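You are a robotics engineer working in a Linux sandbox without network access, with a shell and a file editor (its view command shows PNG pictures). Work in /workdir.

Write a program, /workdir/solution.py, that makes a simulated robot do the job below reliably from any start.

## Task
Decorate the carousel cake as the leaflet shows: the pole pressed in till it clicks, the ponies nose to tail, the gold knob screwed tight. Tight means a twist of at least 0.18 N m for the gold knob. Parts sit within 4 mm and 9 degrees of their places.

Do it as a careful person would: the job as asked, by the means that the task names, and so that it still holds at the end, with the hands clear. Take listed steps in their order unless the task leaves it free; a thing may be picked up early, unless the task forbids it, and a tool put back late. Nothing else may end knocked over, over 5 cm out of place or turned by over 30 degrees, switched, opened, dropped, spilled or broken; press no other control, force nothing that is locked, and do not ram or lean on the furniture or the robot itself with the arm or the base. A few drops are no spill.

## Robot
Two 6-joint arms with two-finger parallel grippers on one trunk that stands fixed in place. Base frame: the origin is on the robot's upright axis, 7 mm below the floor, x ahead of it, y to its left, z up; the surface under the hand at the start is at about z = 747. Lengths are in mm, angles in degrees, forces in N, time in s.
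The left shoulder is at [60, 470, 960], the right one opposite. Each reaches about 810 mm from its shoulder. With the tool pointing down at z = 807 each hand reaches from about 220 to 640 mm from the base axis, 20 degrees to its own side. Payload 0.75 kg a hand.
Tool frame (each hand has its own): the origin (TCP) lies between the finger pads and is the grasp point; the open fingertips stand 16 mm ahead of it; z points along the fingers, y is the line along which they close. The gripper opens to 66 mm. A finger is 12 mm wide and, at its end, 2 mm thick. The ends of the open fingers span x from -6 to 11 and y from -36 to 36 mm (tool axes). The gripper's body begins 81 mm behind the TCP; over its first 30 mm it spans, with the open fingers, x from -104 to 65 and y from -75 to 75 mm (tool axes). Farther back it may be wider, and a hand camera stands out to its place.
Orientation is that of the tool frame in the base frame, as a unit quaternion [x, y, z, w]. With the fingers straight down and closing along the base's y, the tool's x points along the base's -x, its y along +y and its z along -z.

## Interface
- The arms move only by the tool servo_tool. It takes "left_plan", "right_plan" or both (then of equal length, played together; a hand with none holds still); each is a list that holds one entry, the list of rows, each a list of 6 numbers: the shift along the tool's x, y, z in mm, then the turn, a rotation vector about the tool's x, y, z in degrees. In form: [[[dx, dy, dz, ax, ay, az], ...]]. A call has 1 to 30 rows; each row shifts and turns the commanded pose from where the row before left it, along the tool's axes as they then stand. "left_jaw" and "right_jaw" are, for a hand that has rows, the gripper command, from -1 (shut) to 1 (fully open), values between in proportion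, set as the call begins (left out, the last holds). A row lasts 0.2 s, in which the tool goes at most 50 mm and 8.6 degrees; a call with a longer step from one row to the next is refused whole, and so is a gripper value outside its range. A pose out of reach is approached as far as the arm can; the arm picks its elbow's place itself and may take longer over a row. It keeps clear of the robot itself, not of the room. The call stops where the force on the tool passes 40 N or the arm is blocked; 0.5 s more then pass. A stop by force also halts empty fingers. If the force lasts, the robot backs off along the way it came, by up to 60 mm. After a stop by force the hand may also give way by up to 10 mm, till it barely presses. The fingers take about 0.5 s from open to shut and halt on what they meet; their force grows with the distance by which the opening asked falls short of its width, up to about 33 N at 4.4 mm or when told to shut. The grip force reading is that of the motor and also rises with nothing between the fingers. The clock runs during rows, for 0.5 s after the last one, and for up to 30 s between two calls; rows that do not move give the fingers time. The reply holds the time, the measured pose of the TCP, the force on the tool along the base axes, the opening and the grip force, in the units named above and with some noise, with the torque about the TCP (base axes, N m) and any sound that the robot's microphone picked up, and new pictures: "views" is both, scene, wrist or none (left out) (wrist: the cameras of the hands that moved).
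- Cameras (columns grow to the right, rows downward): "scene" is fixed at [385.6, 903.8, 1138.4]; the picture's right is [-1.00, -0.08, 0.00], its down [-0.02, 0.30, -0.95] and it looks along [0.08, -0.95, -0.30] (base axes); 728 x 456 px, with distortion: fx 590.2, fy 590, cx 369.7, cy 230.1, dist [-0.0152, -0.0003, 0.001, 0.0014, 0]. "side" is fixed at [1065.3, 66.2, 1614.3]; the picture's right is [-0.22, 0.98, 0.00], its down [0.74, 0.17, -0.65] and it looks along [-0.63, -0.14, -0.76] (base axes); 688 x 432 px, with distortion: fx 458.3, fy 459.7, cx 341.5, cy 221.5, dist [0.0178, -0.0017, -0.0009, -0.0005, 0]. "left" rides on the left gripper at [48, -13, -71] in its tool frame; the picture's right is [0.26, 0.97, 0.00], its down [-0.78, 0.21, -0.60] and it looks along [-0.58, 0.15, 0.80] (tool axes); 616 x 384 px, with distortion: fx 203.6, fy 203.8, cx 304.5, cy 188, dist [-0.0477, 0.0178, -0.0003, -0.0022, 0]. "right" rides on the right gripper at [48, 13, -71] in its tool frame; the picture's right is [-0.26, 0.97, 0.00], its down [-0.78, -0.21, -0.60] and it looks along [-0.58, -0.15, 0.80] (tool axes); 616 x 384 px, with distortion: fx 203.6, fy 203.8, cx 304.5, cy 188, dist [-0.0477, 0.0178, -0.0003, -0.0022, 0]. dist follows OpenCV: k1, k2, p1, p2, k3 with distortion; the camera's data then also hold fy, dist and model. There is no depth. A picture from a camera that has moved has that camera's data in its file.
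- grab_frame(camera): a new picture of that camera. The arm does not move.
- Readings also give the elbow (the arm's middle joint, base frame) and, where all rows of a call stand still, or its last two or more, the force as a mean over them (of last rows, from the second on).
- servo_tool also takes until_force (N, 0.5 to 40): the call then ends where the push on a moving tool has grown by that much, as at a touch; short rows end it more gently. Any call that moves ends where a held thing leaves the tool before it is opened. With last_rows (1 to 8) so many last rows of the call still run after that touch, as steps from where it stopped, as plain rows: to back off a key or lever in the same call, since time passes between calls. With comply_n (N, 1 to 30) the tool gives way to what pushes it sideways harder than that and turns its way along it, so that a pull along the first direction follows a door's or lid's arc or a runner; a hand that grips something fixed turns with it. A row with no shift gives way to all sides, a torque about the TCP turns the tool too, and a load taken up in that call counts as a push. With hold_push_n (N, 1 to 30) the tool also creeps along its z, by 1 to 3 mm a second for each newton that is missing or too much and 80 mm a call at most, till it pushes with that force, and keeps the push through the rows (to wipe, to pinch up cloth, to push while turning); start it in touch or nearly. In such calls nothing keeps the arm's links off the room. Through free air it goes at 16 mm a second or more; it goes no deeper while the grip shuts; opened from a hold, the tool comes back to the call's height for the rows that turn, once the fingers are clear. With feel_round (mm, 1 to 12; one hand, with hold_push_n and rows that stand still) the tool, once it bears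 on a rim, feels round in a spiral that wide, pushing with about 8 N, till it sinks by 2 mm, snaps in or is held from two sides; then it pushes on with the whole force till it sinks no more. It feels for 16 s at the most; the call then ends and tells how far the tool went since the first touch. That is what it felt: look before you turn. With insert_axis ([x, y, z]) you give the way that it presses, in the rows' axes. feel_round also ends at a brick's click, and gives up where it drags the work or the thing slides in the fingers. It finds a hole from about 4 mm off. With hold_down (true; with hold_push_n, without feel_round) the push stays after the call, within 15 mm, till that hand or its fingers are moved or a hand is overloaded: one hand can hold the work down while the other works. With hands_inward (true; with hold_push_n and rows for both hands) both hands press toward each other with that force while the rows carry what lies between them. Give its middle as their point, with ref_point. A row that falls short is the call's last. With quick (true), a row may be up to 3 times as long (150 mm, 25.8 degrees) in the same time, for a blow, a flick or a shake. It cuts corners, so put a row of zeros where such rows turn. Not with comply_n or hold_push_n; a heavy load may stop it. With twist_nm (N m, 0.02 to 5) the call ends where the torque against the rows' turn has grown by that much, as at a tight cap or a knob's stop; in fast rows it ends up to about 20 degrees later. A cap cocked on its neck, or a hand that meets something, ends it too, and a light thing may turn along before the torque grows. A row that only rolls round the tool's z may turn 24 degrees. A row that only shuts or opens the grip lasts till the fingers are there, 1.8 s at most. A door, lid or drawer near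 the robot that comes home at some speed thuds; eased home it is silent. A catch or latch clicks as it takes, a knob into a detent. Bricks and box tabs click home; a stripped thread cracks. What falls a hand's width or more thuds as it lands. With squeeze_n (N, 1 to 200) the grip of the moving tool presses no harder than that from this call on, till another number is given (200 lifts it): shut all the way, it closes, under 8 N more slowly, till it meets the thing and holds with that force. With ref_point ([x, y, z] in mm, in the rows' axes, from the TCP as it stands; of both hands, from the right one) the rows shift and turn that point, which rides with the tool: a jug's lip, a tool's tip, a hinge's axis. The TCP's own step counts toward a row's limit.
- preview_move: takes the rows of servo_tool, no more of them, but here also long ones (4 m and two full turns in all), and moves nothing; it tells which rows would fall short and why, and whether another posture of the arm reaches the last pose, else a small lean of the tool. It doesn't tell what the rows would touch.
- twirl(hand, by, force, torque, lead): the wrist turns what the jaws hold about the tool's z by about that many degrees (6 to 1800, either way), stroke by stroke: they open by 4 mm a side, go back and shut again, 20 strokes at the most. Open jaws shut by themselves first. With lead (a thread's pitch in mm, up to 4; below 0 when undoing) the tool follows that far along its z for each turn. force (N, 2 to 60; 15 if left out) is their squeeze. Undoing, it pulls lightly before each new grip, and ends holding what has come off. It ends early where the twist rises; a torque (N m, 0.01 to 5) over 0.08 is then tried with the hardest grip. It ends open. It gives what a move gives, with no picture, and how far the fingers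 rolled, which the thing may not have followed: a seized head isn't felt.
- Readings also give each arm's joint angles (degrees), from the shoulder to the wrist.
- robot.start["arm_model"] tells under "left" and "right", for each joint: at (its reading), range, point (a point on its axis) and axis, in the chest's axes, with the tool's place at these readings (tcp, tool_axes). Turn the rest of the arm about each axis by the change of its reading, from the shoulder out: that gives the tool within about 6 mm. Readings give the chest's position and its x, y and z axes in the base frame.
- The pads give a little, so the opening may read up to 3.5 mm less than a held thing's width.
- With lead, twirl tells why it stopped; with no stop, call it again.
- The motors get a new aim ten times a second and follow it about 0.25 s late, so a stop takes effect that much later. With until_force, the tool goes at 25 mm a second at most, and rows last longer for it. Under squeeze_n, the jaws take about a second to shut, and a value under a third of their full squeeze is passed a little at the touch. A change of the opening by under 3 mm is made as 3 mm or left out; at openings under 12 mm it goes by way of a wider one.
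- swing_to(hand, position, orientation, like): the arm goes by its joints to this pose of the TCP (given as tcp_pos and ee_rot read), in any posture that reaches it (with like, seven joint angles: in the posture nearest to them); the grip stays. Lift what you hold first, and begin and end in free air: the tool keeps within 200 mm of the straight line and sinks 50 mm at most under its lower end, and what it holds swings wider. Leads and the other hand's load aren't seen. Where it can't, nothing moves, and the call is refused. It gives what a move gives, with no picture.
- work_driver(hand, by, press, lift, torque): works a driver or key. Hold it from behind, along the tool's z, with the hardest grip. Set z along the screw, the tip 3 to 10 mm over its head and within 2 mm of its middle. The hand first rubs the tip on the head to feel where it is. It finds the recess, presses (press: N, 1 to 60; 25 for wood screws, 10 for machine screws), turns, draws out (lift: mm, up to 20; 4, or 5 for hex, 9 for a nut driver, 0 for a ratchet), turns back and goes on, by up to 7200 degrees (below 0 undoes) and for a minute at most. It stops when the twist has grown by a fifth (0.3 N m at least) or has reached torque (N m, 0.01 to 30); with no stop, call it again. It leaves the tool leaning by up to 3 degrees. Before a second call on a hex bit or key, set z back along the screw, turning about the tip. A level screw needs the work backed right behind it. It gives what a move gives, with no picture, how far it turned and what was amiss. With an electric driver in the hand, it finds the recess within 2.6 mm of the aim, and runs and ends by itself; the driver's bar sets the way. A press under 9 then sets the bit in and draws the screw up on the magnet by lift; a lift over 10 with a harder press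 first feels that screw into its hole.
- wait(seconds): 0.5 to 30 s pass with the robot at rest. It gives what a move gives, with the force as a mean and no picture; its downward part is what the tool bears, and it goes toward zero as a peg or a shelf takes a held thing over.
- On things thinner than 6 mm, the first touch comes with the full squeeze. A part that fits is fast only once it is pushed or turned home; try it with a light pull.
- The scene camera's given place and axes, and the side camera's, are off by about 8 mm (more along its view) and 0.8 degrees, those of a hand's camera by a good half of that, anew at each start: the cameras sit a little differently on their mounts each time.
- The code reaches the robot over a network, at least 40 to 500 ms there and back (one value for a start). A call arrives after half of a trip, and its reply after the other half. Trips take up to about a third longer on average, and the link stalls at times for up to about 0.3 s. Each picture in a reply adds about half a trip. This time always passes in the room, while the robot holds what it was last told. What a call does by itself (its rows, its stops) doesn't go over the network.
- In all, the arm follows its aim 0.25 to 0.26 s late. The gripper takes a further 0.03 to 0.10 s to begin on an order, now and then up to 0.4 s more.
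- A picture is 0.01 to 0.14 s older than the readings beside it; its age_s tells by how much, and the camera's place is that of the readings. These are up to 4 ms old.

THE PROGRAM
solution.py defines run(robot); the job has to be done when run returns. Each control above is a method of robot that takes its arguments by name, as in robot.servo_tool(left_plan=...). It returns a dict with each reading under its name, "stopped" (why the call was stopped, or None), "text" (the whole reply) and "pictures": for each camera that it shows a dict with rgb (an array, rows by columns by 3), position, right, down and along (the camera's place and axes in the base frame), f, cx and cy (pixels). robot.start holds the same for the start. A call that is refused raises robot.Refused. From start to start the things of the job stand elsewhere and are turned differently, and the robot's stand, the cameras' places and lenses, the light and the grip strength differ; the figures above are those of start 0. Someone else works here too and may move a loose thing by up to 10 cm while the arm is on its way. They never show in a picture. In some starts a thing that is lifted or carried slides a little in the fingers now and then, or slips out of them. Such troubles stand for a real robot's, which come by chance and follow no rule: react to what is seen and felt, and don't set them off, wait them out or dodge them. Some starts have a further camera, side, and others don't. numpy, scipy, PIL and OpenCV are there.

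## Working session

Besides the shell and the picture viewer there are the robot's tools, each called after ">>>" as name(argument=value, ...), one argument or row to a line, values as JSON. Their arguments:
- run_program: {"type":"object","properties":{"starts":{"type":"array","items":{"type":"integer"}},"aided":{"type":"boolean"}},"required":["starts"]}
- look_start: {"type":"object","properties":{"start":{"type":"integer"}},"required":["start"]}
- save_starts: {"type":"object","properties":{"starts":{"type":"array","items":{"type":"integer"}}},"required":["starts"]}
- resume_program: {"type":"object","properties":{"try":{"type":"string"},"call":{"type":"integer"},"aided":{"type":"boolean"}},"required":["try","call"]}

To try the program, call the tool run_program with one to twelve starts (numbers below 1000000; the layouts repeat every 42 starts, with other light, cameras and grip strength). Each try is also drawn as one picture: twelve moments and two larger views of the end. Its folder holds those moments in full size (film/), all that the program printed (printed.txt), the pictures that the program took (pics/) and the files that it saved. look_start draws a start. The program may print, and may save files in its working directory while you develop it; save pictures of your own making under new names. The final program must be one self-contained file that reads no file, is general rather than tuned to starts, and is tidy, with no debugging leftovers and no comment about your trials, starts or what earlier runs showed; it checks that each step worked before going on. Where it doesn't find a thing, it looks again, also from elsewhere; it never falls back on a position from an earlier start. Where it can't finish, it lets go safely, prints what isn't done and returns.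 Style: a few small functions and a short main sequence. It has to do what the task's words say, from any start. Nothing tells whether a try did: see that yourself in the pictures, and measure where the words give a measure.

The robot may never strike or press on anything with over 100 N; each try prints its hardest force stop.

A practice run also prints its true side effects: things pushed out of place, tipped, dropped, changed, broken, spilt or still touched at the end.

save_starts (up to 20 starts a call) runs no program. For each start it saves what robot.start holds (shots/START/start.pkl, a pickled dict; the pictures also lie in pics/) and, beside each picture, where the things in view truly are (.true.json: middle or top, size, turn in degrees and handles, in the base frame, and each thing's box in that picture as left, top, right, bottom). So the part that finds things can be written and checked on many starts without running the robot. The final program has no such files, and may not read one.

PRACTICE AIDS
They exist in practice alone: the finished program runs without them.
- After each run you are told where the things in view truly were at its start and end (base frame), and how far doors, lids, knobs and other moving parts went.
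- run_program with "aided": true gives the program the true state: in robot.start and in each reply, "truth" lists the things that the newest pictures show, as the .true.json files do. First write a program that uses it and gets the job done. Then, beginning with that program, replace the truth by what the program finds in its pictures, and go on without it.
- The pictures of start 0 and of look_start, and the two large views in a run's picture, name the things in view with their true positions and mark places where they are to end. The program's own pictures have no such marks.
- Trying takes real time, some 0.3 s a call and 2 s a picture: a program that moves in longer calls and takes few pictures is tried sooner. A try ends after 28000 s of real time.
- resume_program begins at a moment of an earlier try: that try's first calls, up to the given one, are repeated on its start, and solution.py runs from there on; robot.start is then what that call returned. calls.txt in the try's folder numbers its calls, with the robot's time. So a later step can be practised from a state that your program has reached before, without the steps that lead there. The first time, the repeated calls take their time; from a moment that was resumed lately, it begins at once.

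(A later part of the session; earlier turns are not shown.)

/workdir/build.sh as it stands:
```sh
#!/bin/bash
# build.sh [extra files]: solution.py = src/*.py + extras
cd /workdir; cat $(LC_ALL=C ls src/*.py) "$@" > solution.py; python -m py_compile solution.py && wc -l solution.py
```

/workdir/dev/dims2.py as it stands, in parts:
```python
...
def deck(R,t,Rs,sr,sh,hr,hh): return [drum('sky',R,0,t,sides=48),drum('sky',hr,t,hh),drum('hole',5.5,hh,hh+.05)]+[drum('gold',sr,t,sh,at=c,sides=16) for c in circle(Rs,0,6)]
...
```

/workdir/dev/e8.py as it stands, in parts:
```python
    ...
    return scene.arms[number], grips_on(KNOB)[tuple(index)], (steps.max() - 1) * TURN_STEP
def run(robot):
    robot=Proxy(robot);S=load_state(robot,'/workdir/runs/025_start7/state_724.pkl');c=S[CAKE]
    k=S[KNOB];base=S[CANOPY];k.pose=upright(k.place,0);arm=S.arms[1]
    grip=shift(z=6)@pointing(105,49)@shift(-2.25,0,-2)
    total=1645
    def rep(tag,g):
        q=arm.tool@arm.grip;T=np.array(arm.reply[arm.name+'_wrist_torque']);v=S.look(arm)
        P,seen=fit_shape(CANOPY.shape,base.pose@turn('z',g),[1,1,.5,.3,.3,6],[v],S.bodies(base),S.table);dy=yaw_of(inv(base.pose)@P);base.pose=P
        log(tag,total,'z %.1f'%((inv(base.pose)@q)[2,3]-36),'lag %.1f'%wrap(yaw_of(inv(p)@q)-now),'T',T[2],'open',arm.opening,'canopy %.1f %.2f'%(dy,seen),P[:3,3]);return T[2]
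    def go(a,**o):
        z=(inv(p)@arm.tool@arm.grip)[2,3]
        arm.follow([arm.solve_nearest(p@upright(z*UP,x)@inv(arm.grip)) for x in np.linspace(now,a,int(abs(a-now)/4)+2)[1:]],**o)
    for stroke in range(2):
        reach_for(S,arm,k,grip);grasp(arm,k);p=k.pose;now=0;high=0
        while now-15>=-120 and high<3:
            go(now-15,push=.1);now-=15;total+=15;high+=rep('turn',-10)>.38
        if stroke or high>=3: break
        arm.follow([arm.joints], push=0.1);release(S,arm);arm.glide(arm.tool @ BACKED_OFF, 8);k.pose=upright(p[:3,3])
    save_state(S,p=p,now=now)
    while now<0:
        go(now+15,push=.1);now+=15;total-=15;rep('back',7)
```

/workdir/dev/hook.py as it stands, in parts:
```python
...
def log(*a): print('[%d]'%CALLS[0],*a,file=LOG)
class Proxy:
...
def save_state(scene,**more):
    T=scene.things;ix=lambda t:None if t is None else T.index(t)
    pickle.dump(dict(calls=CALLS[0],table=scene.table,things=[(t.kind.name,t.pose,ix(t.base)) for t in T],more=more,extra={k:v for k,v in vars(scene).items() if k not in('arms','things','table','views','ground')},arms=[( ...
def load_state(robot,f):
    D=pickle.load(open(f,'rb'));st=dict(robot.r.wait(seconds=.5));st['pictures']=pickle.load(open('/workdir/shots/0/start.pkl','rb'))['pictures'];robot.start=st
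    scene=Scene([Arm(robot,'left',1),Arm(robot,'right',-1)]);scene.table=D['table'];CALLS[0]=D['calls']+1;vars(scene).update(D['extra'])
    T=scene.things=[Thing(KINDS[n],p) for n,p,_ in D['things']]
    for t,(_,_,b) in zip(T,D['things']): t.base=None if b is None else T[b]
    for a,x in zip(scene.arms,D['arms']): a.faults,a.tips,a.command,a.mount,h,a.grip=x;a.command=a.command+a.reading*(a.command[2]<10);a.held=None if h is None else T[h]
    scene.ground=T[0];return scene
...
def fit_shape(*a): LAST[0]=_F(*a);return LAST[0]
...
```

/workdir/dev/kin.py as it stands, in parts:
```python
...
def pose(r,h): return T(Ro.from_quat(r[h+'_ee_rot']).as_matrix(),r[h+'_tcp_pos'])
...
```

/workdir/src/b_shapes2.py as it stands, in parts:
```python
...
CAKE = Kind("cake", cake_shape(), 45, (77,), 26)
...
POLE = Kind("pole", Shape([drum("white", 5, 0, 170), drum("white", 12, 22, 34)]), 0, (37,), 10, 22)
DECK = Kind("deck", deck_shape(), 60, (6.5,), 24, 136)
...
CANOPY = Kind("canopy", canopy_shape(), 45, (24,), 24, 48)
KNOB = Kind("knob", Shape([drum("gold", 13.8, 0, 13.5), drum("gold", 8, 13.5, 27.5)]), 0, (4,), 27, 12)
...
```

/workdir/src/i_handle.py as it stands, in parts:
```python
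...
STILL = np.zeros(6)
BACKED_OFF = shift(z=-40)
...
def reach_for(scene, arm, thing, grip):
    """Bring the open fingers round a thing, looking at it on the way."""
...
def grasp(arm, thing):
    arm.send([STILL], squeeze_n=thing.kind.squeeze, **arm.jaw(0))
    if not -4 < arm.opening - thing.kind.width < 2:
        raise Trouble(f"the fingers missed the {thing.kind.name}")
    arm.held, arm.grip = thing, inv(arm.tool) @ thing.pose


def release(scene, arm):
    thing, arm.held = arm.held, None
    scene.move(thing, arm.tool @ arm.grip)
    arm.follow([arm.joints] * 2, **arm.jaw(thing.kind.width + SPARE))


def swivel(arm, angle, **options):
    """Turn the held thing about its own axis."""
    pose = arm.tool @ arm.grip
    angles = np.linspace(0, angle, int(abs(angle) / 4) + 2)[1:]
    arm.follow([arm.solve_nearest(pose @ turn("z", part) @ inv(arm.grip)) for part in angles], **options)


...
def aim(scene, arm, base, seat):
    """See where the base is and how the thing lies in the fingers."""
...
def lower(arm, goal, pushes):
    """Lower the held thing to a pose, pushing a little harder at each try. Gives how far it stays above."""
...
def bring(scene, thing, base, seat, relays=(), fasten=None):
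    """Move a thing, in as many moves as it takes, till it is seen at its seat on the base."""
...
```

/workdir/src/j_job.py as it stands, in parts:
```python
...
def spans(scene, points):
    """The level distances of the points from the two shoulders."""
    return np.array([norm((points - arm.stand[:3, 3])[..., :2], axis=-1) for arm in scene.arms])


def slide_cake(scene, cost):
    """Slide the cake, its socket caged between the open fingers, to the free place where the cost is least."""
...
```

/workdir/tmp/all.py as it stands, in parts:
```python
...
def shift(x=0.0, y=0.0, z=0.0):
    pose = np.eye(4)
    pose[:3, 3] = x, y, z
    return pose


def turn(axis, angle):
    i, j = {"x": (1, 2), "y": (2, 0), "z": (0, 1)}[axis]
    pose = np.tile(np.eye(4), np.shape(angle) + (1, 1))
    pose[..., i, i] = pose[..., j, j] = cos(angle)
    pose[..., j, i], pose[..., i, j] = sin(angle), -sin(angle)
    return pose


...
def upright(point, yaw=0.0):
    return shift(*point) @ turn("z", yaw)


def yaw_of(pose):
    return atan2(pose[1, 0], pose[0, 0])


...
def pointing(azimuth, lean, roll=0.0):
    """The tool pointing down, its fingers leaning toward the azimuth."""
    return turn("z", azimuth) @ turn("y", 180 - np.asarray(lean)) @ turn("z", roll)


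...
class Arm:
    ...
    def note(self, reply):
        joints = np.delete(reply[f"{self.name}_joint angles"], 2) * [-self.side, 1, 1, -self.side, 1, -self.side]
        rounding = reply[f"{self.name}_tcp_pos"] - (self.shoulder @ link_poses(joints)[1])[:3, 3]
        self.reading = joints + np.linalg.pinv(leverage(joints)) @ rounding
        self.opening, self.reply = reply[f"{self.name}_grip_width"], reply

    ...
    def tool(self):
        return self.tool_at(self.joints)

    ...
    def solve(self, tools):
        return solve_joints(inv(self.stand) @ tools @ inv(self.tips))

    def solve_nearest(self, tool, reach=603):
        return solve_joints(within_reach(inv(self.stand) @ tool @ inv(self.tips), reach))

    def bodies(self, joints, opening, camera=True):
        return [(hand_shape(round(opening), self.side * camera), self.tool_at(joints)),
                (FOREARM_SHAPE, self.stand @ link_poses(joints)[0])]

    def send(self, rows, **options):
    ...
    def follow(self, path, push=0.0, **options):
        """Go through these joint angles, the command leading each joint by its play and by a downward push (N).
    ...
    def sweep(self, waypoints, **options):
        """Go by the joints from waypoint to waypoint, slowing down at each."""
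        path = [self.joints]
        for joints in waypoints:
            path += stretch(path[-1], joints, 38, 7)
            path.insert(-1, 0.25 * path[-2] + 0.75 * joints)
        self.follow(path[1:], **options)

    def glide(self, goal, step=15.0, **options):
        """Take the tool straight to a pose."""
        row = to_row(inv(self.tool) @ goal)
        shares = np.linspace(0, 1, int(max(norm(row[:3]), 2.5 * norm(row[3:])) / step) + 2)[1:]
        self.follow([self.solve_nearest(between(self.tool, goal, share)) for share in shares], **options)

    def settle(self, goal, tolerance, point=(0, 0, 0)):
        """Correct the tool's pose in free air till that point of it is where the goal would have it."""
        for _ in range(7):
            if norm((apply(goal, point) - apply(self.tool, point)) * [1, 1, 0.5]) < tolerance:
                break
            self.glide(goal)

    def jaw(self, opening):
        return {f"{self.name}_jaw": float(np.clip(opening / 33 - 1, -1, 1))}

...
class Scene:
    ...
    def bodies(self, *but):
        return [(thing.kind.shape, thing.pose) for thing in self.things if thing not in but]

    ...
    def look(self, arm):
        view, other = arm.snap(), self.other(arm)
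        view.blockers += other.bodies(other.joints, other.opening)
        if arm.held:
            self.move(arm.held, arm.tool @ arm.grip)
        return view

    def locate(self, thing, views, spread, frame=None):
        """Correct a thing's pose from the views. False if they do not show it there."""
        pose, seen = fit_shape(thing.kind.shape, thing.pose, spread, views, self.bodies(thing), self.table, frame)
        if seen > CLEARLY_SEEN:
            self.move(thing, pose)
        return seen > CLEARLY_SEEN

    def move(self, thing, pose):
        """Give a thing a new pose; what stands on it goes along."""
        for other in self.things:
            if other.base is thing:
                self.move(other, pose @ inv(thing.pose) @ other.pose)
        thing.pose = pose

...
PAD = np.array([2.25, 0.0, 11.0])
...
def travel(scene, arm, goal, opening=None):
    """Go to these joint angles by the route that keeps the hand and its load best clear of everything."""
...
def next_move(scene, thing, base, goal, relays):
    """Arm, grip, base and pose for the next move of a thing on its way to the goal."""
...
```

```bash
cd /workdir && sed -E 's/ +/ /g; s/\[ /[/g; s/ \]/]/g' runs/028*/log.txt | cut -c1-300 | grep -Ev '^left|^chest|elbow' | sed 's/turn //'; cat runs/028*/printed.txt
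```

```text
[727] locate knob 1 seen 0.81 d [0.18 0.68 0.04] dtilt 0.0 at [461.35 -67.04 969.09] tilt 0.0 yaw -0.0
[728] settle 2.5 calls 1 err [-0.08 -0.76 0.34]
[729] settle 1 calls 1 err [0.41 -0.38 0.44]
[730] grasp opening 25.1
[732] 1660 z -1.0 lag 0.8 T 0.2 open 24.8 canopy -6.5 0.95 [461.3 -67.82 934.14]
[734] 1675 z -0.9 lag 0.6 T 0.27 open 24.8 canopy -9.0 0.96 [461.03 -67.94 934.12]
[736] 1690 z -1.2 lag 0.4 T 0.14 open 24.4 canopy -7.2 0.97 [460.51 -67.97 934.18]
[738] 1705 z -1.0 lag -0.2 T 0.09 open 24.1 canopy -4.5 0.95 [458.86 -69.93 934.17]
[740] 1720 z -0.9 lag -0.5 T 0.1 open 22.8 canopy -3.2 0.97 [456.42 -73.44 934.02]
[742] 1735 z -0.9 lag -0.5 T 0.25 open 22.1 canopy -3.1 0.95 [454.47 -74.53 934.23]
[744] 1750 z -1.1 lag -0.7 T 0.26 open 21.8 canopy -5.3 0.94 [453.56 -74.56 934.11]
[746] 1765 z -1.1 lag -1.2 T 0.39 open 21.4 canopy -2.8 0.87 [453.95 -74.38 934.11]
[749] glide {} err [-0.77 -0.26 -2.35] F [-0.4, -0.3, -5.8] open 36.6
[752] locate knob 1 seen 0.69 d [-7.74 -7.25 -0.11] dtilt 0.0 at [453.6 -74.3 968.98] tilt 0.0 yaw 0.0
[753] settle 2.5 calls 1 err [-0.01 0.02 0.06]
[754] settle 1 calls 1 err [-0.76 -0.42 0.52]
[755] grasp opening 25.1
[757] 1780 z -1.3 lag 0.6 T 0.23 open 24.8 canopy -6.8 0.97 [454.27 -74.99 934.18]
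[759] 1795 z -1.4 lag 0.5 T 0.15 open 24.8 canopy -8.1 0.95 [453.98 -75.4 934.01]
[761] 1810 z -1.5 lag 0.4 T 0.16 open 24.8 canopy -8.3 0.96 [453.68 -75.43 934.07]
[763] 1825 z -1.4 lag -0.0 T 0.06 open 25.1 canopy -7.2 0.94 [453.54 -75.36 934.18]
[765] 1840 z -1.6 lag -0.1 T 0.17 open 24.8 canopy -5.9 0.97 [451.44 -77.19 934.11]
[767] 1855 z -1.7 lag -0.0 T 0.24 open 24.1 canopy -3.9 0.96 [450.34 -78.31 934.13]
[769] 1870 z -1.9 lag -0.1 T 0.3 open 22.4 canopy -2.2 0.95 [449.55 -78.34 934.37]
[771] 1885 z -1.9 lag -0.5 T 0.32 open 22.1 canopy -3.9 0.92 [449.63 -78.39 934.3]
[771] STATE saved 92s
[773] back 1870 z -1.7 lag -1.4 T -0.34 open 21.8 canopy 4.0 0.93 [446.9 -78.47 934.14]
[775] back 1855 z -1.8 lag -0.9 T -0.22 open 21.4 canopy 7.7 0.94 [442.25 -78.45 934.24]
[777] back 1840 z -1.7 lag -0.3 T -0.39 open 21.8 canopy 5.9 0.89 [439.09 -80.14 934.07]
[779] back 1825 z -1.7 lag 0.9 T -0.03 open 20.5 canopy 3.4 0.86 [436.94 -82.03 934.02]
[781] back 1810 z -1.8 lag 0.9 T -0.22 open 19.5 canopy 2.6 0.85 [434.82 -85.53 934.03]
[783] back 1795 z -1.2 lag 0.8 T -0.28 open 19.1 canopy 4.3 0.82 [437.79 -90.56 933.8]
[785] back 1780 z -1.3 lag 0.2 T -0.28 open 19.1 canopy 5.2 0.52 [442.88 -92.58 933.61]
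[787] back 1765 z -1.7 lag 0.9 T -0.36 open 17.8 canopy -0.8 0.47 [447.52 -94.49 933.84]
```

```bash
cd /workdir && python - <<'E'
import cv2,glob,numpy as np
P=[cv2.resize((255*(cv2.imread(f'runs/028_start7/view/0{n}.png')[150:290,245:385]/255.)**.6).astype(np.uint8),(380,380),interpolation=cv2.INTER_CUBIC) for n in (757,759,761,763,765,767,769,771)]
cv2.imwrite('tmp/a.png',np.vstack([np.hstack(P[:4]),np.hstack(P[4:])]))
E
```

```text
(no output)
```

View /workdir/tmp/a.png

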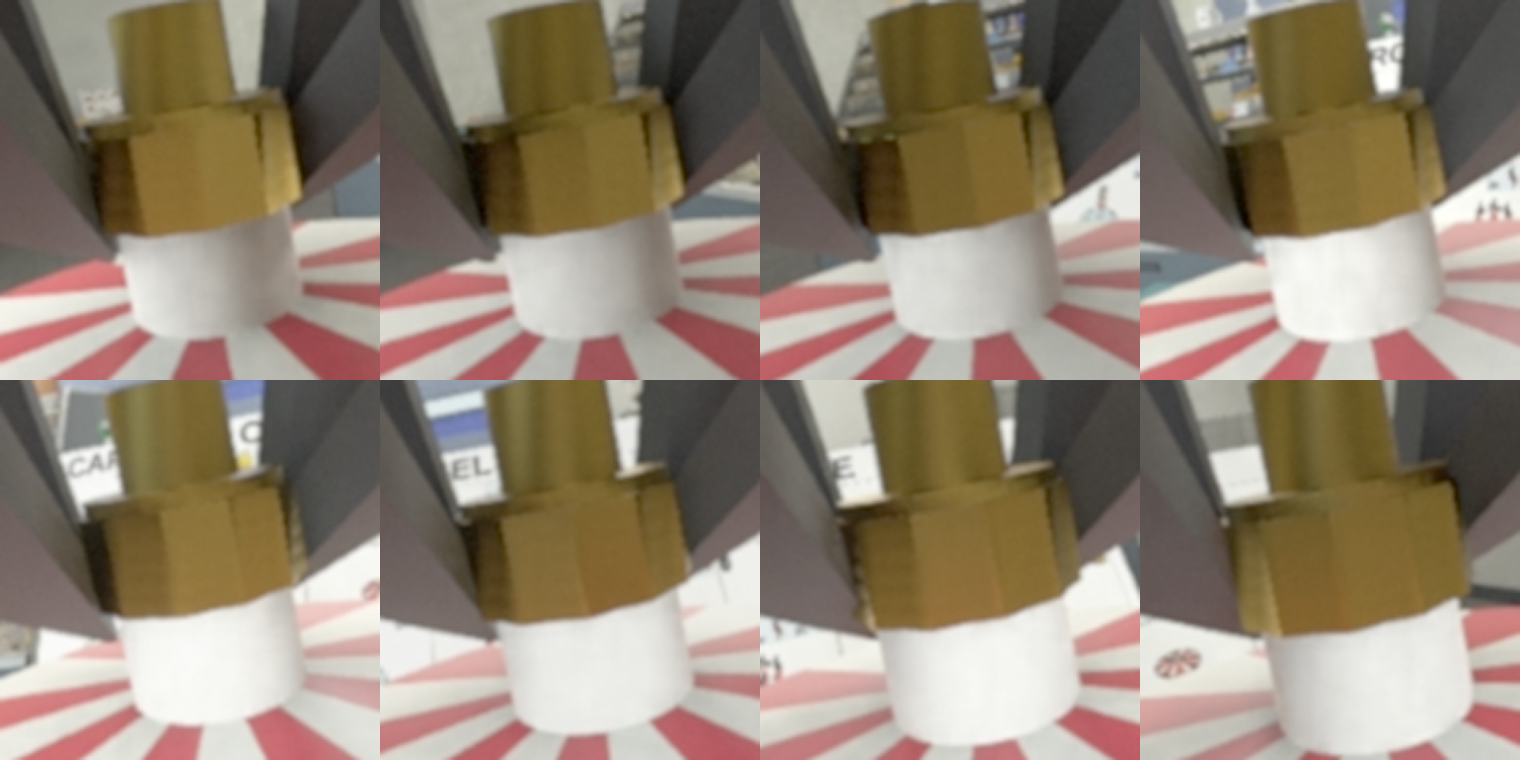

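```bash
cd /workdir && python - <<'E'
s=open('dev/e8.py').read()
s=s[:s.index('def run')]+'''def run(robot):
    robot=Proxy(robot);S=load_state(robot,'/workdir/runs/025_start7/state_724.pkl');c=S[CAKE];CALLS[0]=750
    S.move(c,shift(-7.5,-6.6,0)@c.pose)
    k=S[KNOB];base=S[CANOPY];k.pose=upright(k.place,0);arm=S.arms[1];arm.command=arm.reading
    grip=shift(z=-2)@pointing(45,0.5)@shift(-2.25,0,-16)
    log('joints',arm.solve(k.pose@grip))
    def rep(tag,g=-4):
        T=np.array(arm.reply[arm.name+'_wrist_torque']);G=arm.reply['right_grip_force'];v=S.look(arm)
        P,seen=fit_shape(CANOPY.shape,base.pose@turn('z',g),[1,1,.5,.3,.3,8],[v],S.bodies(base),S.table);dy=yaw_of(inv(base.pose)@P);base.pose=P
        log(tag,'J6 %.1f'%arm.reading[5],'z %.1f'%arm.tool[2,3],'T',T[2],'open',arm.opening,'canopy %.1f %.2f'%(dy,seen),P[:2,3].round(1))
    reach_for(S,arm,k,grip);grasp(arm,k);rep('start',0);save_state(S)
    for a in [10]*8+[-20]*10:
        arm.send([[0,0,0,0,0,np.sign(a)*2]]*(abs(a)//2));arm.command=arm.command+[0,0,0,0,0,a];rep('turn',-a/2)
    save_state(S)
'''
open('dev/e8.py','w').write(s)
E
./build.sh dev/hook.py dev/e8.py
```

```text
1337 solution.py
```

>>> resume_program(
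  try="028_start7",
  call=749,
)

```text
start 7: the program ran to its end; ended at 1112 s after 55 calls; force stops 0; side effects: fair knob is still touched; picture: runs/029_start7/film.png
truly, at the start (base frame, mm): carousel ring cake middle [468.0, -72.0, 791.0], turned -91.0 degrees; carousel deck middle [496.0, 183.0, 754.0], turned -76.0 degrees; carousel barrel middle [412.0, -391.0, 782.0], turned -57.0 degrees; white sugar pony middle [543.0, -287.0, 791.0], turned -84.0 degrees; pink sugar pony middle [495.0, -371.0, 791.0], turned -84.0 degrees; white sugar pony middle [559.0, -443.0, 791.0], turned -84.0 degrees; pink sugar pony middle [551.0, -365.0, 791.0], turned -84.0 degrees; white sugar pony middle [503.0, -448.0, 791.0], turned -84.0 degrees; pink sugar pony middle [488.0, -293.0, 791.0], turned -84.0 degrees; striped canopy middle [296.0, 185.0, 764.0], turned -86.0 degrees; blue flag middle [421.0, 304.0, 777.0], turned -93.0 degrees; pink meringue middle [347.0, -261.0, 760.0], turned -161.0 degrees; yellow meringue middle [276.0, -129.0, 760.0], turned -5.0 degrees; pink meringue middle [528.0, -550.0, 760.0], turned -118.0 degrees; yellow meringue middle [308.0, -430.0, 760.0], turned 88.0 degrees; pink meringue middle [463.0, -573.0, 760.0], turned 33.0 degrees
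truly, at the end (base frame, mm): carousel ring cake middle [457.0, -77.0, 791.0], turned -94.0 degrees; carousel deck middle [457.0, -77.0, 856.0], turned 137.0 degrees; carousel barrel middle [457.0, -76.0, 900.0], turned -97.0 degrees; white sugar pony middle [541.0, -288.0, 791.0], turned -84.0 degrees; pink sugar pony middle [451.0, -127.0, 891.0], turned 2.0 degrees; white sugar pony middle [502.0, -111.0, 891.0], turned 62.0 degrees; pink sugar pony middle [549.0, -365.0, 791.0], turned -84.0 degrees; white sugar pony middle [404.0, -97.0, 892.0], turned -71.0 degrees; pink sugar pony middle [413.0, -41.0, 891.0], turned -128.0 degrees; striped canopy middle [457.0, -76.0, 954.0], turned -120.0 degrees; blue flag middle [423.0, 304.0, 777.0], turned -93.0 degrees; pink meringue middle [347.0, -261.0, 760.0], turned -161.0 degrees; yellow meringue middle [342.0, -116.0, 772.0], turned -165.0 degrees; pink meringue middle [528.0, -550.0, 760.0], turned -118.0 degrees; yellow meringue middle [308.0, -430.0, 760.0], turned 88.0 degrees; pink meringue middle [463.0, -573.0, 760.0], turned 33.0 degrees
```

```bash
cd /workdir && sed -E 's/ +/ /g; s/\[ /[/g; s/ \]/]/g' runs/029*/log.txt | cut -c1-300 | grep -Ev '^left|^chest|elbow' | sed 's/turn //'; cat runs/029*/printed.txt
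```

```text
[750] joints [45.08 51.04 23.76 0.14 104.91 0.12]
[752] locate knob 1 seen 0.91 d [-0.42 -1.31 0.06] dtilt 0.0 at [453.25 -75.63 969.1] tilt 0.0 yaw -0.0
[759] settle 2.5 calls 7 err [-1.89 -1.7 10.42]
[766] settle 1 calls 7 err [-0.26 -0.07 1.]
[767] grasp opening 26.1
[768] start J6 0.1 z 984.0 T 0.15 open 26.1 canopy 3.3 0.94 [453.7 -74.9]
[768] STATE saved 57s
[770] J6 9.8 z 984.1 T 0.17 open 26.1 canopy -7.7 0.95 [453.6 -74.8]
[772] J6 19.7 z 983.8 T 0.23 open 26.4 canopy -8.3 0.95 [453.7 -74.8]
[774] J6 29.7 z 984.0 T 0.2 open 26.7 canopy -8.0 0.94 [453.7 -74.9]
[776] J6 39.7 z 984.0 T 0.23 open 26.7 canopy -6.4 0.95 [453.6 -74.8]
[778] J6 49.9 z 983.7 T 0.24 open 27.1 canopy -6.0 0.92 [453.9 -74.8]
[780] J6 60.0 z 983.8 T 0.1 open 26.7 canopy -3.5 0.90 [453.9 -74.8]
[782] J6 70.1 z 983.5 T 0.17 open 26.1 canopy -2.2 0.94 [454.1 -74.8]
[784] J6 79.7 z 983.5 T 0.26 open 25.1 canopy -1.4 0.93 [454.3 -74.6]
[786] J6 60.7 z 983.2 T -0.24 open 25.1 canopy 14.3 0.95 [453.9 -74.6]
[788] J6 40.9 z 983.3 T -0.21 open 25.1 canopy 16.6 0.90 [453.6 -74.7]
[790] J6 20.8 z 983.5 T -0.15 open 25.1 canopy 16.5 0.93 [453.7 -74.6]
[792] J6 0.8 z 983.4 T -0.2 open 25.1 canopy 9.2 0.92 [453.5 -74.9]
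[794] J6 -19.4 z 983.4 T -0.13 open 25.1 canopy 3.2 0.94 [453.3 -75.1]
[796] J6 -39.4 z 983.3 T -0.13 open 25.1 canopy 0.1 0.90 [453.6 -75.1]
[798] J6 -59.2 z 983.4 T -0.13 open 25.1 canopy 0.0 0.94 [453.9 -75.1]
[800] J6 -79.1 z 983.2 T -0.1 open 25.1 canopy -0.0 0.95 [454.5 -74.6]
[802] J6 -99.4 z 983.4 T -0.17 open 25.1 canopy 0.0 0.95 [454.8 -74.3]
[804] J6 -119.4 z 983.6 T -0.12 open 25.1 canopy 0.2 0.95 [455.6 -73.3]
[804] STATE saved 180s
```

```bash
cd /workdir && python - <<'E'
s=open('dev/e8.py').read()
s=s[:s.index('def run')]+'''def run(robot):
    robot=Proxy(robot);S=load_state(robot,'/workdir/runs/029_start7/state_804.pkl');c=S[CAKE]
    k=S[KNOB];base=S[CANOPY];arm=S.arms[1]
    def rep(tag,g=-4):
        T=np.array(arm.reply[arm.name+'_wrist_torque']);G=arm.reply['right_grip_force'];v=S.look(arm)
        P,seen=fit_shape(CANOPY.shape,base.pose@turn('z',g),[1,1,.5,.3,.3,12],[v],S.bodies(base),S.table);dy=yaw_of(inv(base.pose)@P);base.pose=P
        log(tag,'J6 %.1f'%arm.reading[5],'z %.1f'%arm.tool[2,3],'T',T[2],'open',arm.opening,'canopy %.1f %.2f'%(dy,seen),P[:2,3].round(1))
    def roll(a):
        arm.send([[0,0,0,0,0,np.sign(a)*2]]*(abs(a)//2));return arm.reply['right_wrist_torque'][2]
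    log('held',[roll(a) for a in [6]*8+[-6]*8])
    arm.send([STILL]*2,**arm.jaw(40));arm.held=None
    log('free',[roll(a) for a in [6]*8+[-6]*8])
    log('wait',[robot.wait(seconds=1)['right_wrist_torque'][2] for _ in range(5)])
    for i in range(2):
        r=robot.twirl(hand='right',by=400,torque=.25,lead=1.5,force=40);arm.note(r);rep('twirl',0)
    save_state(S)
    arm.send([STILL],**arm.jaw(0));rep('shut',0)
    for a in [-6]*4+[-16]*7:
        roll(a);rep('turn',-a/2)
    save_state(S)
'''
open('dev/e8.py','w').write(s)
E
./build.sh dev/hook.py dev/e8.py
```

```text
1343 solution.py
```

>>> resume_program(
  try="029_start7",
  call=804,
)

```text
start 7: the program ran to its end; ended at 1230 s after 67 calls; force stops 0; side effects: fair canopy is still touched; fair knob is still touched; picture: runs/030_start7/film.png
truly, at the start (base frame, mm): carousel ring cake middle [468.0, -72.0, 791.0], turned -91.0 degrees; carousel deck middle [496.0, 183.0, 754.0], turned -76.0 degrees; carousel barrel middle [412.0, -391.0, 782.0], turned -57.0 degrees; white sugar pony middle [543.0, -287.0, 791.0], turned -84.0 degrees; pink sugar pony middle [495.0, -371.0, 791.0], turned -84.0 degrees; white sugar pony middle [559.0, -443.0, 791.0], turned -84.0 degrees; pink sugar pony middle [551.0, -365.0, 791.0], turned -84.0 degrees; white sugar pony middle [503.0, -448.0, 791.0], turned -84.0 degrees; pink sugar pony middle [488.0, -293.0, 791.0], turned -84.0 degrees; striped canopy middle [296.0, 185.0, 764.0], turned -86.0 degrees; blue flag middle [421.0, 304.0, 777.0], turned -93.0 degrees; pink meringue middle [347.0, -261.0, 760.0], turned -161.0 degrees; yellow meringue middle [276.0, -129.0, 760.0], turned -5.0 degrees; pink meringue middle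 [528.0, -550.0, 760.0], turned -118.0 degrees; yellow meringue middle [308.0, -430.0, 760.0], turned 88.0 degrees; pink meringue middle [463.0, -573.0, 760.0], turned 33.0 degrees
truly, at the end (base frame, mm): carousel ring cake middle [455.0, -77.0, 791.0], turned -95.0 degrees; carousel deck middle [455.0, -77.0, 856.0], turned -166.0 degrees; carousel barrel middle [455.0, -77.0, 900.0], turned -41.0 degrees; white sugar pony middle [541.0, -288.0, 791.0], turned -84.0 degrees; pink sugar pony middle [495.0, -110.0, 891.0], turned 59.0 degrees; white sugar pony middle [509.0, -58.0, 891.0], turned 119.0 degrees; pink sugar pony middle [549.0, -365.0, 791.0], turned -84.0 degrees; white sugar pony middle [445.0, -133.0, 891.0], turned -13.0 degrees; pink sugar pony middle [402.0, -96.0, 891.0], turned -65.0 degrees; striped canopy middle [456.0, -77.0, 954.0], turned -164.0 degrees; blue flag middle [423.0, 304.0, 777.0], turned -93.0 degrees; pink meringue middle [347.0, -261.0, 760.0], turned -161.0 degrees; yellow meringue middle [339.0, -113.0, 772.0], turned -166.0 degrees; pink meringue middle [528.0, -550.0, 760.0], turned -118.0 degrees; yellow meringue middle [308.0, -430.0, 760.0], turned 88.0 degrees; pink meringue middle [463.0, -573.0, 760.0], turned 33.0 degrees
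```

```bash
cd /workdir && sed -E 's/ +/ /g; s/\[ /[/g; s/ \]/]/g' runs/030*/log.txt | cut -c1-500 | grep -Ev '^left|^chest|elbow' | sed 's/turn //'; cat runs/030*/printed.txt; grep -B1 twirl runs/030*/calls.txt
```

```text
[821] held [0.1, 0.09, 0.1, 0.06, 0.1, 0.12, 0.12, 0.15, -0.09, -0.12, -0.14, -0.15, -0.11, -0.18, -0.15, -0.13]
[838] free [0.09, 0.09, 0.08, 0.08, 0.07, 0.02, 0.08, 0.06, -0.12, -0.08, -0.04, -0.08, -0.06, -0.11, -0.04, -0.04]
[843] wait [-0.07, -0.07, -0.08, -0.05, -0.08]
[844] REPLY twirl {'fingers rolled': 182.0, 'strokes': 3} the twist at the wrist rose to the torque asked for
[845] twirl J6 109.8 z 973.6 T 0.07 open 38.0 canopy -4.6 0.96 [454.2 -73.7]
[846] REPLY twirl {'fingers rolled': 2.0, 'strokes': 3} the arm has no room for the strokes
[847] twirl J6 175.2 z 971.5 T 0.05 open 24.4 canopy -3.8 0.94 [453.3 -74.1]
[847] STATE saved 322s
[849] shut J6 175.2 z 971.5 T 0.03 open 24.4 canopy -0.0 0.94 [453.2 -74.1]
[851] J6 170.6 z 971.5 T -0.11 open 24.1 canopy 3.5 0.94 [453.3 -73.7]
[853] J6 164.6 z 971.2 T -0.1 open 24.1 canopy 4.7 0.94 [453.2 -74.2]
[855] J6 158.5 z 971.4 T -0.17 open 24.1 canopy 4.4 0.93 [453.1 -73.9]
[857] J6 152.6 z 971.6 T -0.12 open 23.8 canopy 4.6 0.94 [453.3 -73.9]
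[859] J6 136.4 z 971.3 T -0.14 open 23.4 canopy 8.7 0.95 [453.5 -73.9]
[861] J6 120.6 z 971.5 T -0.15 open 23.4 canopy 12.0 0.93 [453.6 -74.]
[863] J6 104.6 z 971.4 T -0.24 open 23.4 canopy 11.3 0.93 [453.5 -74.]
[865] J6 88.4 z 971.2 T -0.12 open 23.4 canopy 9.1 0.91 [453.9 -73.8]
[867] J6 72.4 z 971.5 T -0.13 open 22.8 canopy 11.0 0.89 [454.1 -74.1]
[869] J6 56.5 z 971.3 T -0.14 open 22.8 canopy 15.3 0.93 [454.1 -73.8]
[871] J6 40.6 z 971.4 T -0.14 open 22.8 canopy 15.7 0.92 [454.3 -73.6]
[871] STATE saved 434s
843 1160.0 s wait
844 1181.3 s twirl
845 1181.4 s grab_frame
846 1207.4 s twirl
```

```bash
cd /workdir && python - <<'E'
s=open('dev/e8.py').read()
s=s[:s.index('def run')]+'''def run(robot):
    robot=Proxy(robot);S=load_state(robot,'/workdir/runs/020_start7/state_201.pkl');c=S[CAKE]
    k=S[KNOB];base=S[POLE];seat=shift(z=158);deck=S[DECK]
    arm,grip,holder,pose=next_move(S,k,base,base.pose@seat,())
    reach_for(S,arm,k,grip);grasp(arm,k);spot=inv(holder.pose)@pose
    above=lambda h:base.pose@spot@shift(z=h)
    arm.glide(shift(z=35)@arm.tool,8);k.base=None
    travel(S,arm,arm.solve_nearest(above(32)@inv(arm.grip)))
    arm.settle(above(24)@inv(arm.grip),3,arm.grip[:3,3]);aim(S,arm,base,spot)
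    arm.settle(above(16)@inv(arm.grip),.9,arm.grip[:3,3])
    log('gap',lower(arm,above(3),(.5,1.5,2.5)));swivel(arm,-20,push=2)
    arm.glide(shift(-14,-18,0)@arm.tool,2,push=.5);S.move(c,shift(-14,-18,0)@c.pose)
    arm.follow([arm.joints],push=.1);release(S,arm);k.base=base;arm.glide(arm.tool@BACKED_OFF,8);S.locate(k,[S.look(arm)],[4,4,1,0,0,0]);k.pose=upright(k.place)
    arm=S.arms[1];grip=shift(z=0)@pointing(45+150,0.1)@shift(-2.25,0,-16)
    reach_for(S,arm,k,grip);S.move(c,shift(*(k.place-deck.place)[:2])@c.pose)
    def rep(tag,g=0):
        v=S.look(arm);P,seen=fit_shape(DECK.shape,deck.pose@turn('z',g),[2,2,.5,.3,.3,12],[v],S.bodies(deck),S.table);dy=yaw_of(inv(deck.pose)@P);deck.pose=P
        log(tag,'J6 %.1f'%arm.reading[5],'z %.1f'%arm.tool[2,3],'open',arm.opening,'deck %.1f %.2f'%(dy,seen),P[:2,3].round(1))
    def roll(a,s=6):
        arm.send([[0,0,0,0,0,np.sign(a)*s]]*(abs(a)//s));arm.command=arm.command+[0,0,0,0,0,a];return arm.reply['right_wrist_torque'][2]
    for stroke in range(6):
        grasp(arm,k);T=[];p=k.pose
        for i in range(10):
            swivel(arm,-30,push=1);T.append(arm.reply['right_wrist_torque'][2])
            if stroke>=4: rep(T[-1])
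        rep(T);arm.follow([arm.joints],push=.1);release(S,arm);k.pose=upright(k.place);S.locate(k,[S.look(arm)],[1,1,1,0,0,0])
        arm.sweep([arm.solve_nearest(k.pose@grip)]);arm.settle(k.pose@grip,1,PAD);save_state(S)
'''
open('dev/e8.py','w').write(s)
E
./build.sh dev/hook.py dev/e8.py
```

```text
1350 solution.py
```

>>> resume_program(
  try="020_start7",
  call=201,
)

```text
start 7: the program crashed; ended at 399 s after 46 calls; force stops 0; side effects: fair knob is still touched; picture: runs/031_start7/film.png
truly, at the start (base frame, mm): carousel ring cake middle [468.0, -72.0, 791.0], turned -91.0 degrees; carousel deck middle [496.0, 183.0, 754.0], turned -76.0 degrees; carousel barrel middle [412.0, -391.0, 782.0], turned -57.0 degrees; white sugar pony middle [543.0, -287.0, 791.0], turned -84.0 degrees; pink sugar pony middle [495.0, -371.0, 791.0], turned -84.0 degrees; white sugar pony middle [559.0, -443.0, 791.0], turned -84.0 degrees; pink sugar pony middle [551.0, -365.0, 791.0], turned -84.0 degrees; white sugar pony middle [503.0, -448.0, 791.0], turned -84.0 degrees; pink sugar pony middle [488.0, -293.0, 791.0], turned -84.0 degrees; striped canopy middle [296.0, 185.0, 764.0], turned -86.0 degrees; blue flag middle [421.0, 304.0, 777.0], turned -93.0 degrees; pink meringue middle [347.0, -261.0, 760.0], turned -161.0 degrees; yellow meringue middle [276.0, -129.0, 760.0], turned -5.0 degrees; pink meringue middle [528.0, -550.0, 760.0], turned -118.0 degrees; yellow meringue middle [308.0, -430.0, 760.0], turned 88.0 degrees; pink meringue middle [463.0, -573.0, 760.0], turned 33.0 degrees
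truly, at the end (base frame, mm): carousel ring cake middle [469.0, -74.0, 791.0], turned -91.0 degrees; carousel deck middle [469.0, -74.0, 856.0], turned -60.0 degrees; carousel barrel middle [469.0, -74.0, 900.0], turned 66.0 degrees; white sugar pony middle [543.0, -287.0, 791.0], turned -84.0 degrees; pink sugar pony middle [495.0, -371.0, 791.0], turned -84.0 degrees; white sugar pony middle [559.0, -443.0, 791.0], turned -84.0 degrees; pink sugar pony middle [551.0, -365.0, 791.0], turned -84.0 degrees; white sugar pony middle [503.0, -448.0, 791.0], turned -84.0 degrees; pink sugar pony middle [488.0, -293.0, 791.0], turned -84.0 degrees; striped canopy middle [296.0, 185.0, 764.0], turned -86.0 degrees; blue flag middle [423.0, 304.0, 777.0], turned -93.0 degrees; pink meringue middle [347.0, -261.0, 760.0], turned -161.0 degrees; yellow meringue middle [356.0, -119.0, 772.0], turned -162.0 degrees; pink meringue middle [528.0, -550.0, 760.0], turned -118.0 degrees; yellow meringue middle [308.0, -430.0, 760.0], turned 88.0 degrees; pink meringue middle [463.0, -573.0, 760.0], turned 33.0 degrees
Traceback (most recent call last):
  File "solution.py", line 1345, in run
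    grasp(arm,k);T=[];p=k.pose
    ~~~~~^^^^^^^
  File "solution.py", line 1301, in g
    r=f(*a,**k);after(r,*a,**k);return r
  File "solution.py", line 1075, in grasp
    raise Trouble(f"the fingers missed the {thing.kind.name}")
<run_path>.Trouble: the fingers missed the knob
```

```bash
cd /workdir && sed -E 's/ +/ /g; s/\[ /[/g; s/ \]/]/g' runs/031*/log.txt | cut -c1-200 | grep -Ev 'settle|glide' | sed 's/turn //'; cat runs/031*/printed.txt
```

```text
[202] PLAN knob 2 cost 3.5 left lean 42 h 11 from [390. 401. 744.] to pole [465. -65. 970.] 51
[205] locate knob 1 seen 0.70 d [2.17 1.56 0.67] dtilt 0.0 at [392.49 402.07 744.63] tilt 0.0 yaw -0.0
[211] grasp opening 26.7
[217] locate knob 1 seen 0.83 d [0.22 -0.22 -0.22] dtilt 0.8 at [463.57 -65.04 988.92] tilt 0.8 yaw 51.0
[217] locate pole 1 seen 0.87 d [0.23 0.31 -0.] dtilt 0.0 at [464.84 -65.43 811.87] tilt 0.2 yaw 43.5
[222] gap 3.2881084373817657
[228] locate knob 1 seen 0.85 d [0.12 0.24 0.16] dtilt 0.0 at [466.75 -68.7 976.37] tilt 0.8 yaw 31.5
[232] locate knob 1 seen 0.67 d [0.46 -0.36 -0.21] dtilt 0.0 at [467.21 -69.06 976.16] tilt 0.0 yaw -0.0
Traceback (most recent call last):
  File "solution.py", line 1345, in run
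    grasp(arm,k);T=[];p=k.pose
    ~~~~~^^^^^^^
  File "solution.py", line 1301, in g
    r=f(*a,**k);after(r,*a,**k);return r
  File "solution.py", line 1075, in grasp
    raise Trouble(f"the fingers missed the {thing.kind.name}")
<run_path>.Trouble: the fingers missed the knob
```

```bash
cd /workdir && ./lg '031*' 222 227; ls runs/019*/; head -3 runs/019*/log.txt | cut -c1-150; tail -12 runs/019*/solution.py
```

```text
[222] glide {'push': 2.5} err [0.2 0.0 3.2] F [-0.5, 1.7, 3.2] open 26.7
[222] gap 3.2881084373817657
[224] glide {'push': 0.5} err [14.6 14.2 0.0] F [-10.7, 18.2, -2.3] open 26.7
[227] glide {} err [0.6 0.0 1.9] F [12.8, -13.1, 2.7] open 36.6
calls.txt
film
film.png
fit
log.txt
pics
printed.txt
solution.py
state_120.pkl
view
[74] PLAN pole 2 cost 3.5 left lean 49 h 44 from [360. 322. 753.] to cake [466. -70. 812.] turn 17
[77]   locate pole 1 seen 0.75  d [ 2.83 -0.63  0.1 ] dtilt 0.2 at [362.75 321.43 752.7 ] tilt 0.1 yaw 27.6
[78]   settle 2.5 calls 1 err [1.43 0.5  1.68]
_BF=Scene.best_fit;Scene.best_fit=_best
def run(robot):
    robot=Proxy(robot);S=load_state(robot,'/workdir/runs/014_start7/state_73.pkl');c=S[CAKE]
    bring(S,S[POLE],c,shift(z=68),fasten=press_home)
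    bring(S,S[DECK],S[POLE],shift(z=34)@turn('z',-yaw_of(S[POLE].pose)))
    bring(S,S[BARREL],S[POLE],shift(z=50))
    set_ponies(S)
    bring(S,S[CANOPY],S[POLE],shift(z=122))
_N=next_move
def next_move(S,t,b,*a):
    assert t.base is not b or 'pony' in t.kind.name
    return _N(S,t,b,*a)
```

```bash
cd /workdir && python - <<'E'
s=open('dev/e8.py').read()
s=s.replace("020_start7/state_201.pkl');c=S[CAKE]\n","""014_start7/state_73.pkl');c=S[CAKE]
    slide_cake(S,lambda p:abs(spans(S,p)[1]-525))
    bring(S,S[POLE],c,shift(z=68),fasten=press_home)
    bring(S,S[DECK],S[POLE],shift(z=34)@turn('z',-yaw_of(S[POLE].pose)))
""").replace("    arm.glide(shift(-14,-18,0)@arm.tool,2,push=.5);S.move(c,shift(-14,-18,0)@c.pose)\n","")
open('dev/e8.py','w').write(s)
E
./build.sh dev/hook.py dev/e8.py
```

```text
1352 solution.py
```

>>> resume_program(
  try="014_start7",
  call=73,
)

```text
start 7: the program crashed; ended at 505 s after 232 calls; force stops 0; side effects: none; picture: runs/032_start7/film.png
truly, at the start (base frame, mm): carousel ring cake middle [468.0, -72.0, 791.0], turned -91.0 degrees; carousel deck middle [496.0, 183.0, 754.0], turned -76.0 degrees; carousel barrel middle [412.0, -391.0, 782.0], turned -57.0 degrees; white sugar pony middle [543.0, -287.0, 791.0], turned -84.0 degrees; pink sugar pony middle [495.0, -371.0, 791.0], turned -84.0 degrees; white sugar pony middle [559.0, -443.0, 791.0], turned -84.0 degrees; pink sugar pony middle [551.0, -365.0, 791.0], turned -84.0 degrees; white sugar pony middle [503.0, -448.0, 791.0], turned -84.0 degrees; pink sugar pony middle [488.0, -293.0, 791.0], turned -84.0 degrees; striped canopy middle [296.0, 185.0, 764.0], turned -86.0 degrees; blue flag middle [421.0, 304.0, 777.0], turned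 -93.0 degrees; pink meringue middle [347.0, -261.0, 760.0], turned -161.0 degrees; yellow meringue middle [276.0, -129.0, 760.0], turned -5.0 degrees; pink meringue middle [528.0, -550.0, 760.0], turned -118.0 degrees; yellow meringue middle [308.0, -430.0, 760.0], turned 88.0 degrees; pink meringue middle [463.0, -573.0, 760.0], turned 33.0 degrees
truly, at the end (base frame, mm): carousel ring cake middle [406.0, -98.0, 791.0], turned -95.0 degrees; carousel deck middle [406.0, -99.0, 856.0], turned 135.0 degrees; carousel barrel middle [412.0, -391.0, 782.0], turned -57.0 degrees; white sugar pony middle [543.0, -287.0, 791.0], turned -84.0 degrees; pink sugar pony middle [495.0, -371.0, 791.0], turned -84.0 degrees; white sugar pony middle [559.0, -443.0, 791.0], turned -84.0 degrees; pink sugar pony middle [551.0, -365.0, 791.0], turned -84.0 degrees; white sugar pony middle [503.0, -448.0, 791.0], turned -84.0 degrees; pink sugar pony middle [488.0, -293.0, 791.0], turned -84.0 degrees; striped canopy middle [296.0, 185.0, 764.0], turned -86.0 degrees; blue flag middle [421.0, 304.0, 777.0], turned -93.0 degrees; pink meringue middle [347.0, -261.0, 760.0], turned -161.0 degrees; yellow meringue middle [288.0, -134.0, 772.0], turned -165.0 degrees; pink meringue middle [528.0, -550.0, 760.0], turned -118.0 degrees; yellow meringue middle [308.0, -430.0, 760.0], turned 88.0 degrees; pink meringue middle [463.0, -573.0, 760.0], turned 33.0 degrees
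Traceback (most recent call last):
  File "solution.py", line 1349, in run
    swivel(arm,-30,push=1);T.append(arm.reply['right_wrist_torque'][2])
    ~~~~~~^^^^^^^^^^^^^^^^
  File "solution.py", line 1089, in swivel
    arm.follow([arm.solve_nearest(pose @ turn("z", part) @ inv(arm.grip)) for part in angles], **options)
    ~~~~~~~~~~^^^^^^^^^^^^^^^^^^^^^^^^^^^^^^^^^^^^^^^^^^^^^^^^^^^^^^^^^^^^^^^^^^^^^^^^^^^^^^^^^^^^^^^^^^^
  File "solution.py", line 647, in follow
    self.send([to_row(inv(a) @ b) for a, b in zip(poses, poses[1:])], **options)
    ~~~~~~~~~^^^^^^^^^^^^^^^^^^^^^^^^^^^^^^^^^^^^^^^^^^^^^^^^^^^^^^^^^^^^^^^^^^^
  File "solution.py", line 634, in send
    raise Trouble(f"the {self.name} arm {self.reply['stopped']}")
<run_path>.Trouble: the right arm stopped in row 6 (right hand): the held thing left the tool; the commanded pose is now the measured one
```

```bash
cd /workdir && sed -E 's/ +/ /g; s/\[ /[/g; s/ \]/]/g' runs/032*/log.txt | cut -c1-200 | grep -Ev 'settle|glide|locate [cdp]|STATE' | sed 's/turn //'
```

```text
[87] CAKE at [413.61 -81.66 743.37]
[87] PLAN pole 2 cost 3.5 left lean 49 h 44 from [360. 322. 753.] to cake [414. -82. 811.] 8
[95] grasp opening 8.6
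[116] REPLY servo_tool {'heard': 'snap'} None
[120] sits True [-1.01 1.73 0.68 0.63 0.13 35.73]
[120] PLAN deck 2 cost 4.1 left lean 42 h 14 from [493. 186. 744.] to pole [412. -82. 847.] -104
[132] grasp opening 23.1
[157] sits True [0.2 -0.98 0.49 -0.13 -0.27 -120.24]
[157] PLAN knob 2 cost 3.4 left lean 35 h 11 from [390. 401. 744.] to pole [412. -80. 971.] 64
[160] locate knob 1 seen 0.87 d [2.07 0.88 0.78] dtilt 0.0 at [392.39 401.38 744.73] tilt 0.0 yaw -0.0
[165] grasp opening 25.4
[172] locate knob 1 seen 0.83 d [0.71 -0.5 -0.9] dtilt 1.3 at [413.28 -80.44 991.46] tilt 0.9 yaw 64.5
[177] gap 2.7583360383582054
[182] locate knob 1 seen 0.85 d [-0.13 0.11 -0.02] dtilt 0.0 at [412.46 -81.31 976.11] tilt 0.2 yaw 44.4
[185] locate knob 1 seen 0.84 d [0.93 0.94 -0.22] dtilt 0.0 at [413.4 -80.37 975.9] tilt 0.0 yaw -0.0
[191] grasp opening 25.1
[202] [0.14, 0.1, 0.09, 0.11, 0.13, 0.09, 0.13, 0.09, 0.13, 0.14] J6 148.0 z 990.6 open 25.1 deck 0.0 0.93 [412.5 -80.4]
[205] locate knob 1 seen 0.84 d [0.3 -2.29 0.04] dtilt 0.0 at [413.09 -80.13 974.47] tilt 0.0 yaw -0.0
[209] grasp opening 26.7
[220] [0.09, 0.11, 0.11, 0.11, 0.12, 0.12, 0.07, 0.12, 0.09, 0.13] J6 148.1 z 989.8 open 26.7 deck -0.2 0.90 [411.2 -81.3]
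[223] locate knob 1 seen 0.89 d [0.21 0.13 0.27] dtilt 0.0 at [411.93 -81.26 973.21] tilt 0.0 yaw -0.0
[227] grasp opening 26.1
[238] [0.12, 0.12, 0.11, 0.13, 0.14, 0.14, 0.11, 0.15, 0.13, 0.12] J6 147.4 z 986.9 open 25.1 deck -0.0 0.87 [411.4 -81.]
[241] locate knob 1 seen 0.82 d [0.21 1.13 -0.22] dtilt 0.0 at [411.87 -81.21 972.] tilt 0.0 yaw 0.0
[248] grasp opening 26.7
[259] [0.13, 0.1, 0.12, 0.1, 0.11, 0.08, 0.1, 0.13, 0.17, 0.11] J6 147.1 z 986.5 open 26.7 deck 0.1 0.91 [411.3 -80.6]
[262] locate knob 1 seen 0.85 d [-0.25 0.91 0.21] dtilt 0.0 at [411.97 -80.47 971.02] tilt 0.0 yaw -0.0
[270] grasp opening 25.7
[272] 0.1 J6 -116.5 z 987.6 open 25.1 deck -0.0 0.89 [411.2 -80.8]
[274] 0.12 J6 -86.7 z 987.8 open 25.1 deck 0.1 0.91 [411.3 -80.8]
[276] 0.13 J6 -57.0 z 987.5 open 25.1 deck 0.0 0.93 [411.2 -80.6]
[278] 0.13 J6 -27.3 z 987.3 open 25.1 deck -0.0 0.95 [411.2 -80.7]
[280] 0.15 J6 2.2 z 987.3 open 25.1 deck -0.0 0.95 [411.3 -80.7]
[282] 0.16 J6 31.7 z 987.0 open 25.1 deck -0.1 0.91 [411.1 -80.7]
[284] 0.1 J6 61.3 z 987.1 open 25.1 deck -0.0 0.86 [411.2 -80.7]
[286] 0.24 J6 90.6 z 986.8 open 25.1 deck -0.8 0.91 [411.2 -80.5]
[288] 0.24 J6 119.9 z 986.8 open 25.4 deck -6.6 0.87 [411.5 -80.]
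[290] 0.21 J6 149.8 z 987.0 open 26.7 deck -9.3 0.89 [411.5 -80.2]
[291] [0.1, 0.12, 0.13, 0.13, 0.15, 0.16, 0.1, 0.24, 0.24, 0.21] J6 149.9 z 987.0 open 26.7 deck -0.1 0.89 [411.5 -80.3]
[294] locate knob 1 seen 0.87 d [0.3 -2.83 -0.36] dtilt 0.0 at [411.97 -79.59 969.65] tilt 0.0 yaw -0.0
[298] grasp opening 26.4
[300] 0.24 J6 -117.2 z 987.5 open 25.4 deck -7.6 0.93 [411.7 -80.1]
[302] 0.26 J6 -87.9 z 987.4 open 26.7 deck -10.0 0.83 [411.4 -81.6]
[304] 0.32 J6 -58.6 z 987.5 open 24.4 deck -7.6 0.86 [408.6 -87.1]
[305] REPLY servo_tool {'stopped in row 6 (right hand)': 'the held thing left the tool; the commanded pose is now the measured one'} stopped in row 6 (right hand): the held thing left the tool; the co
```

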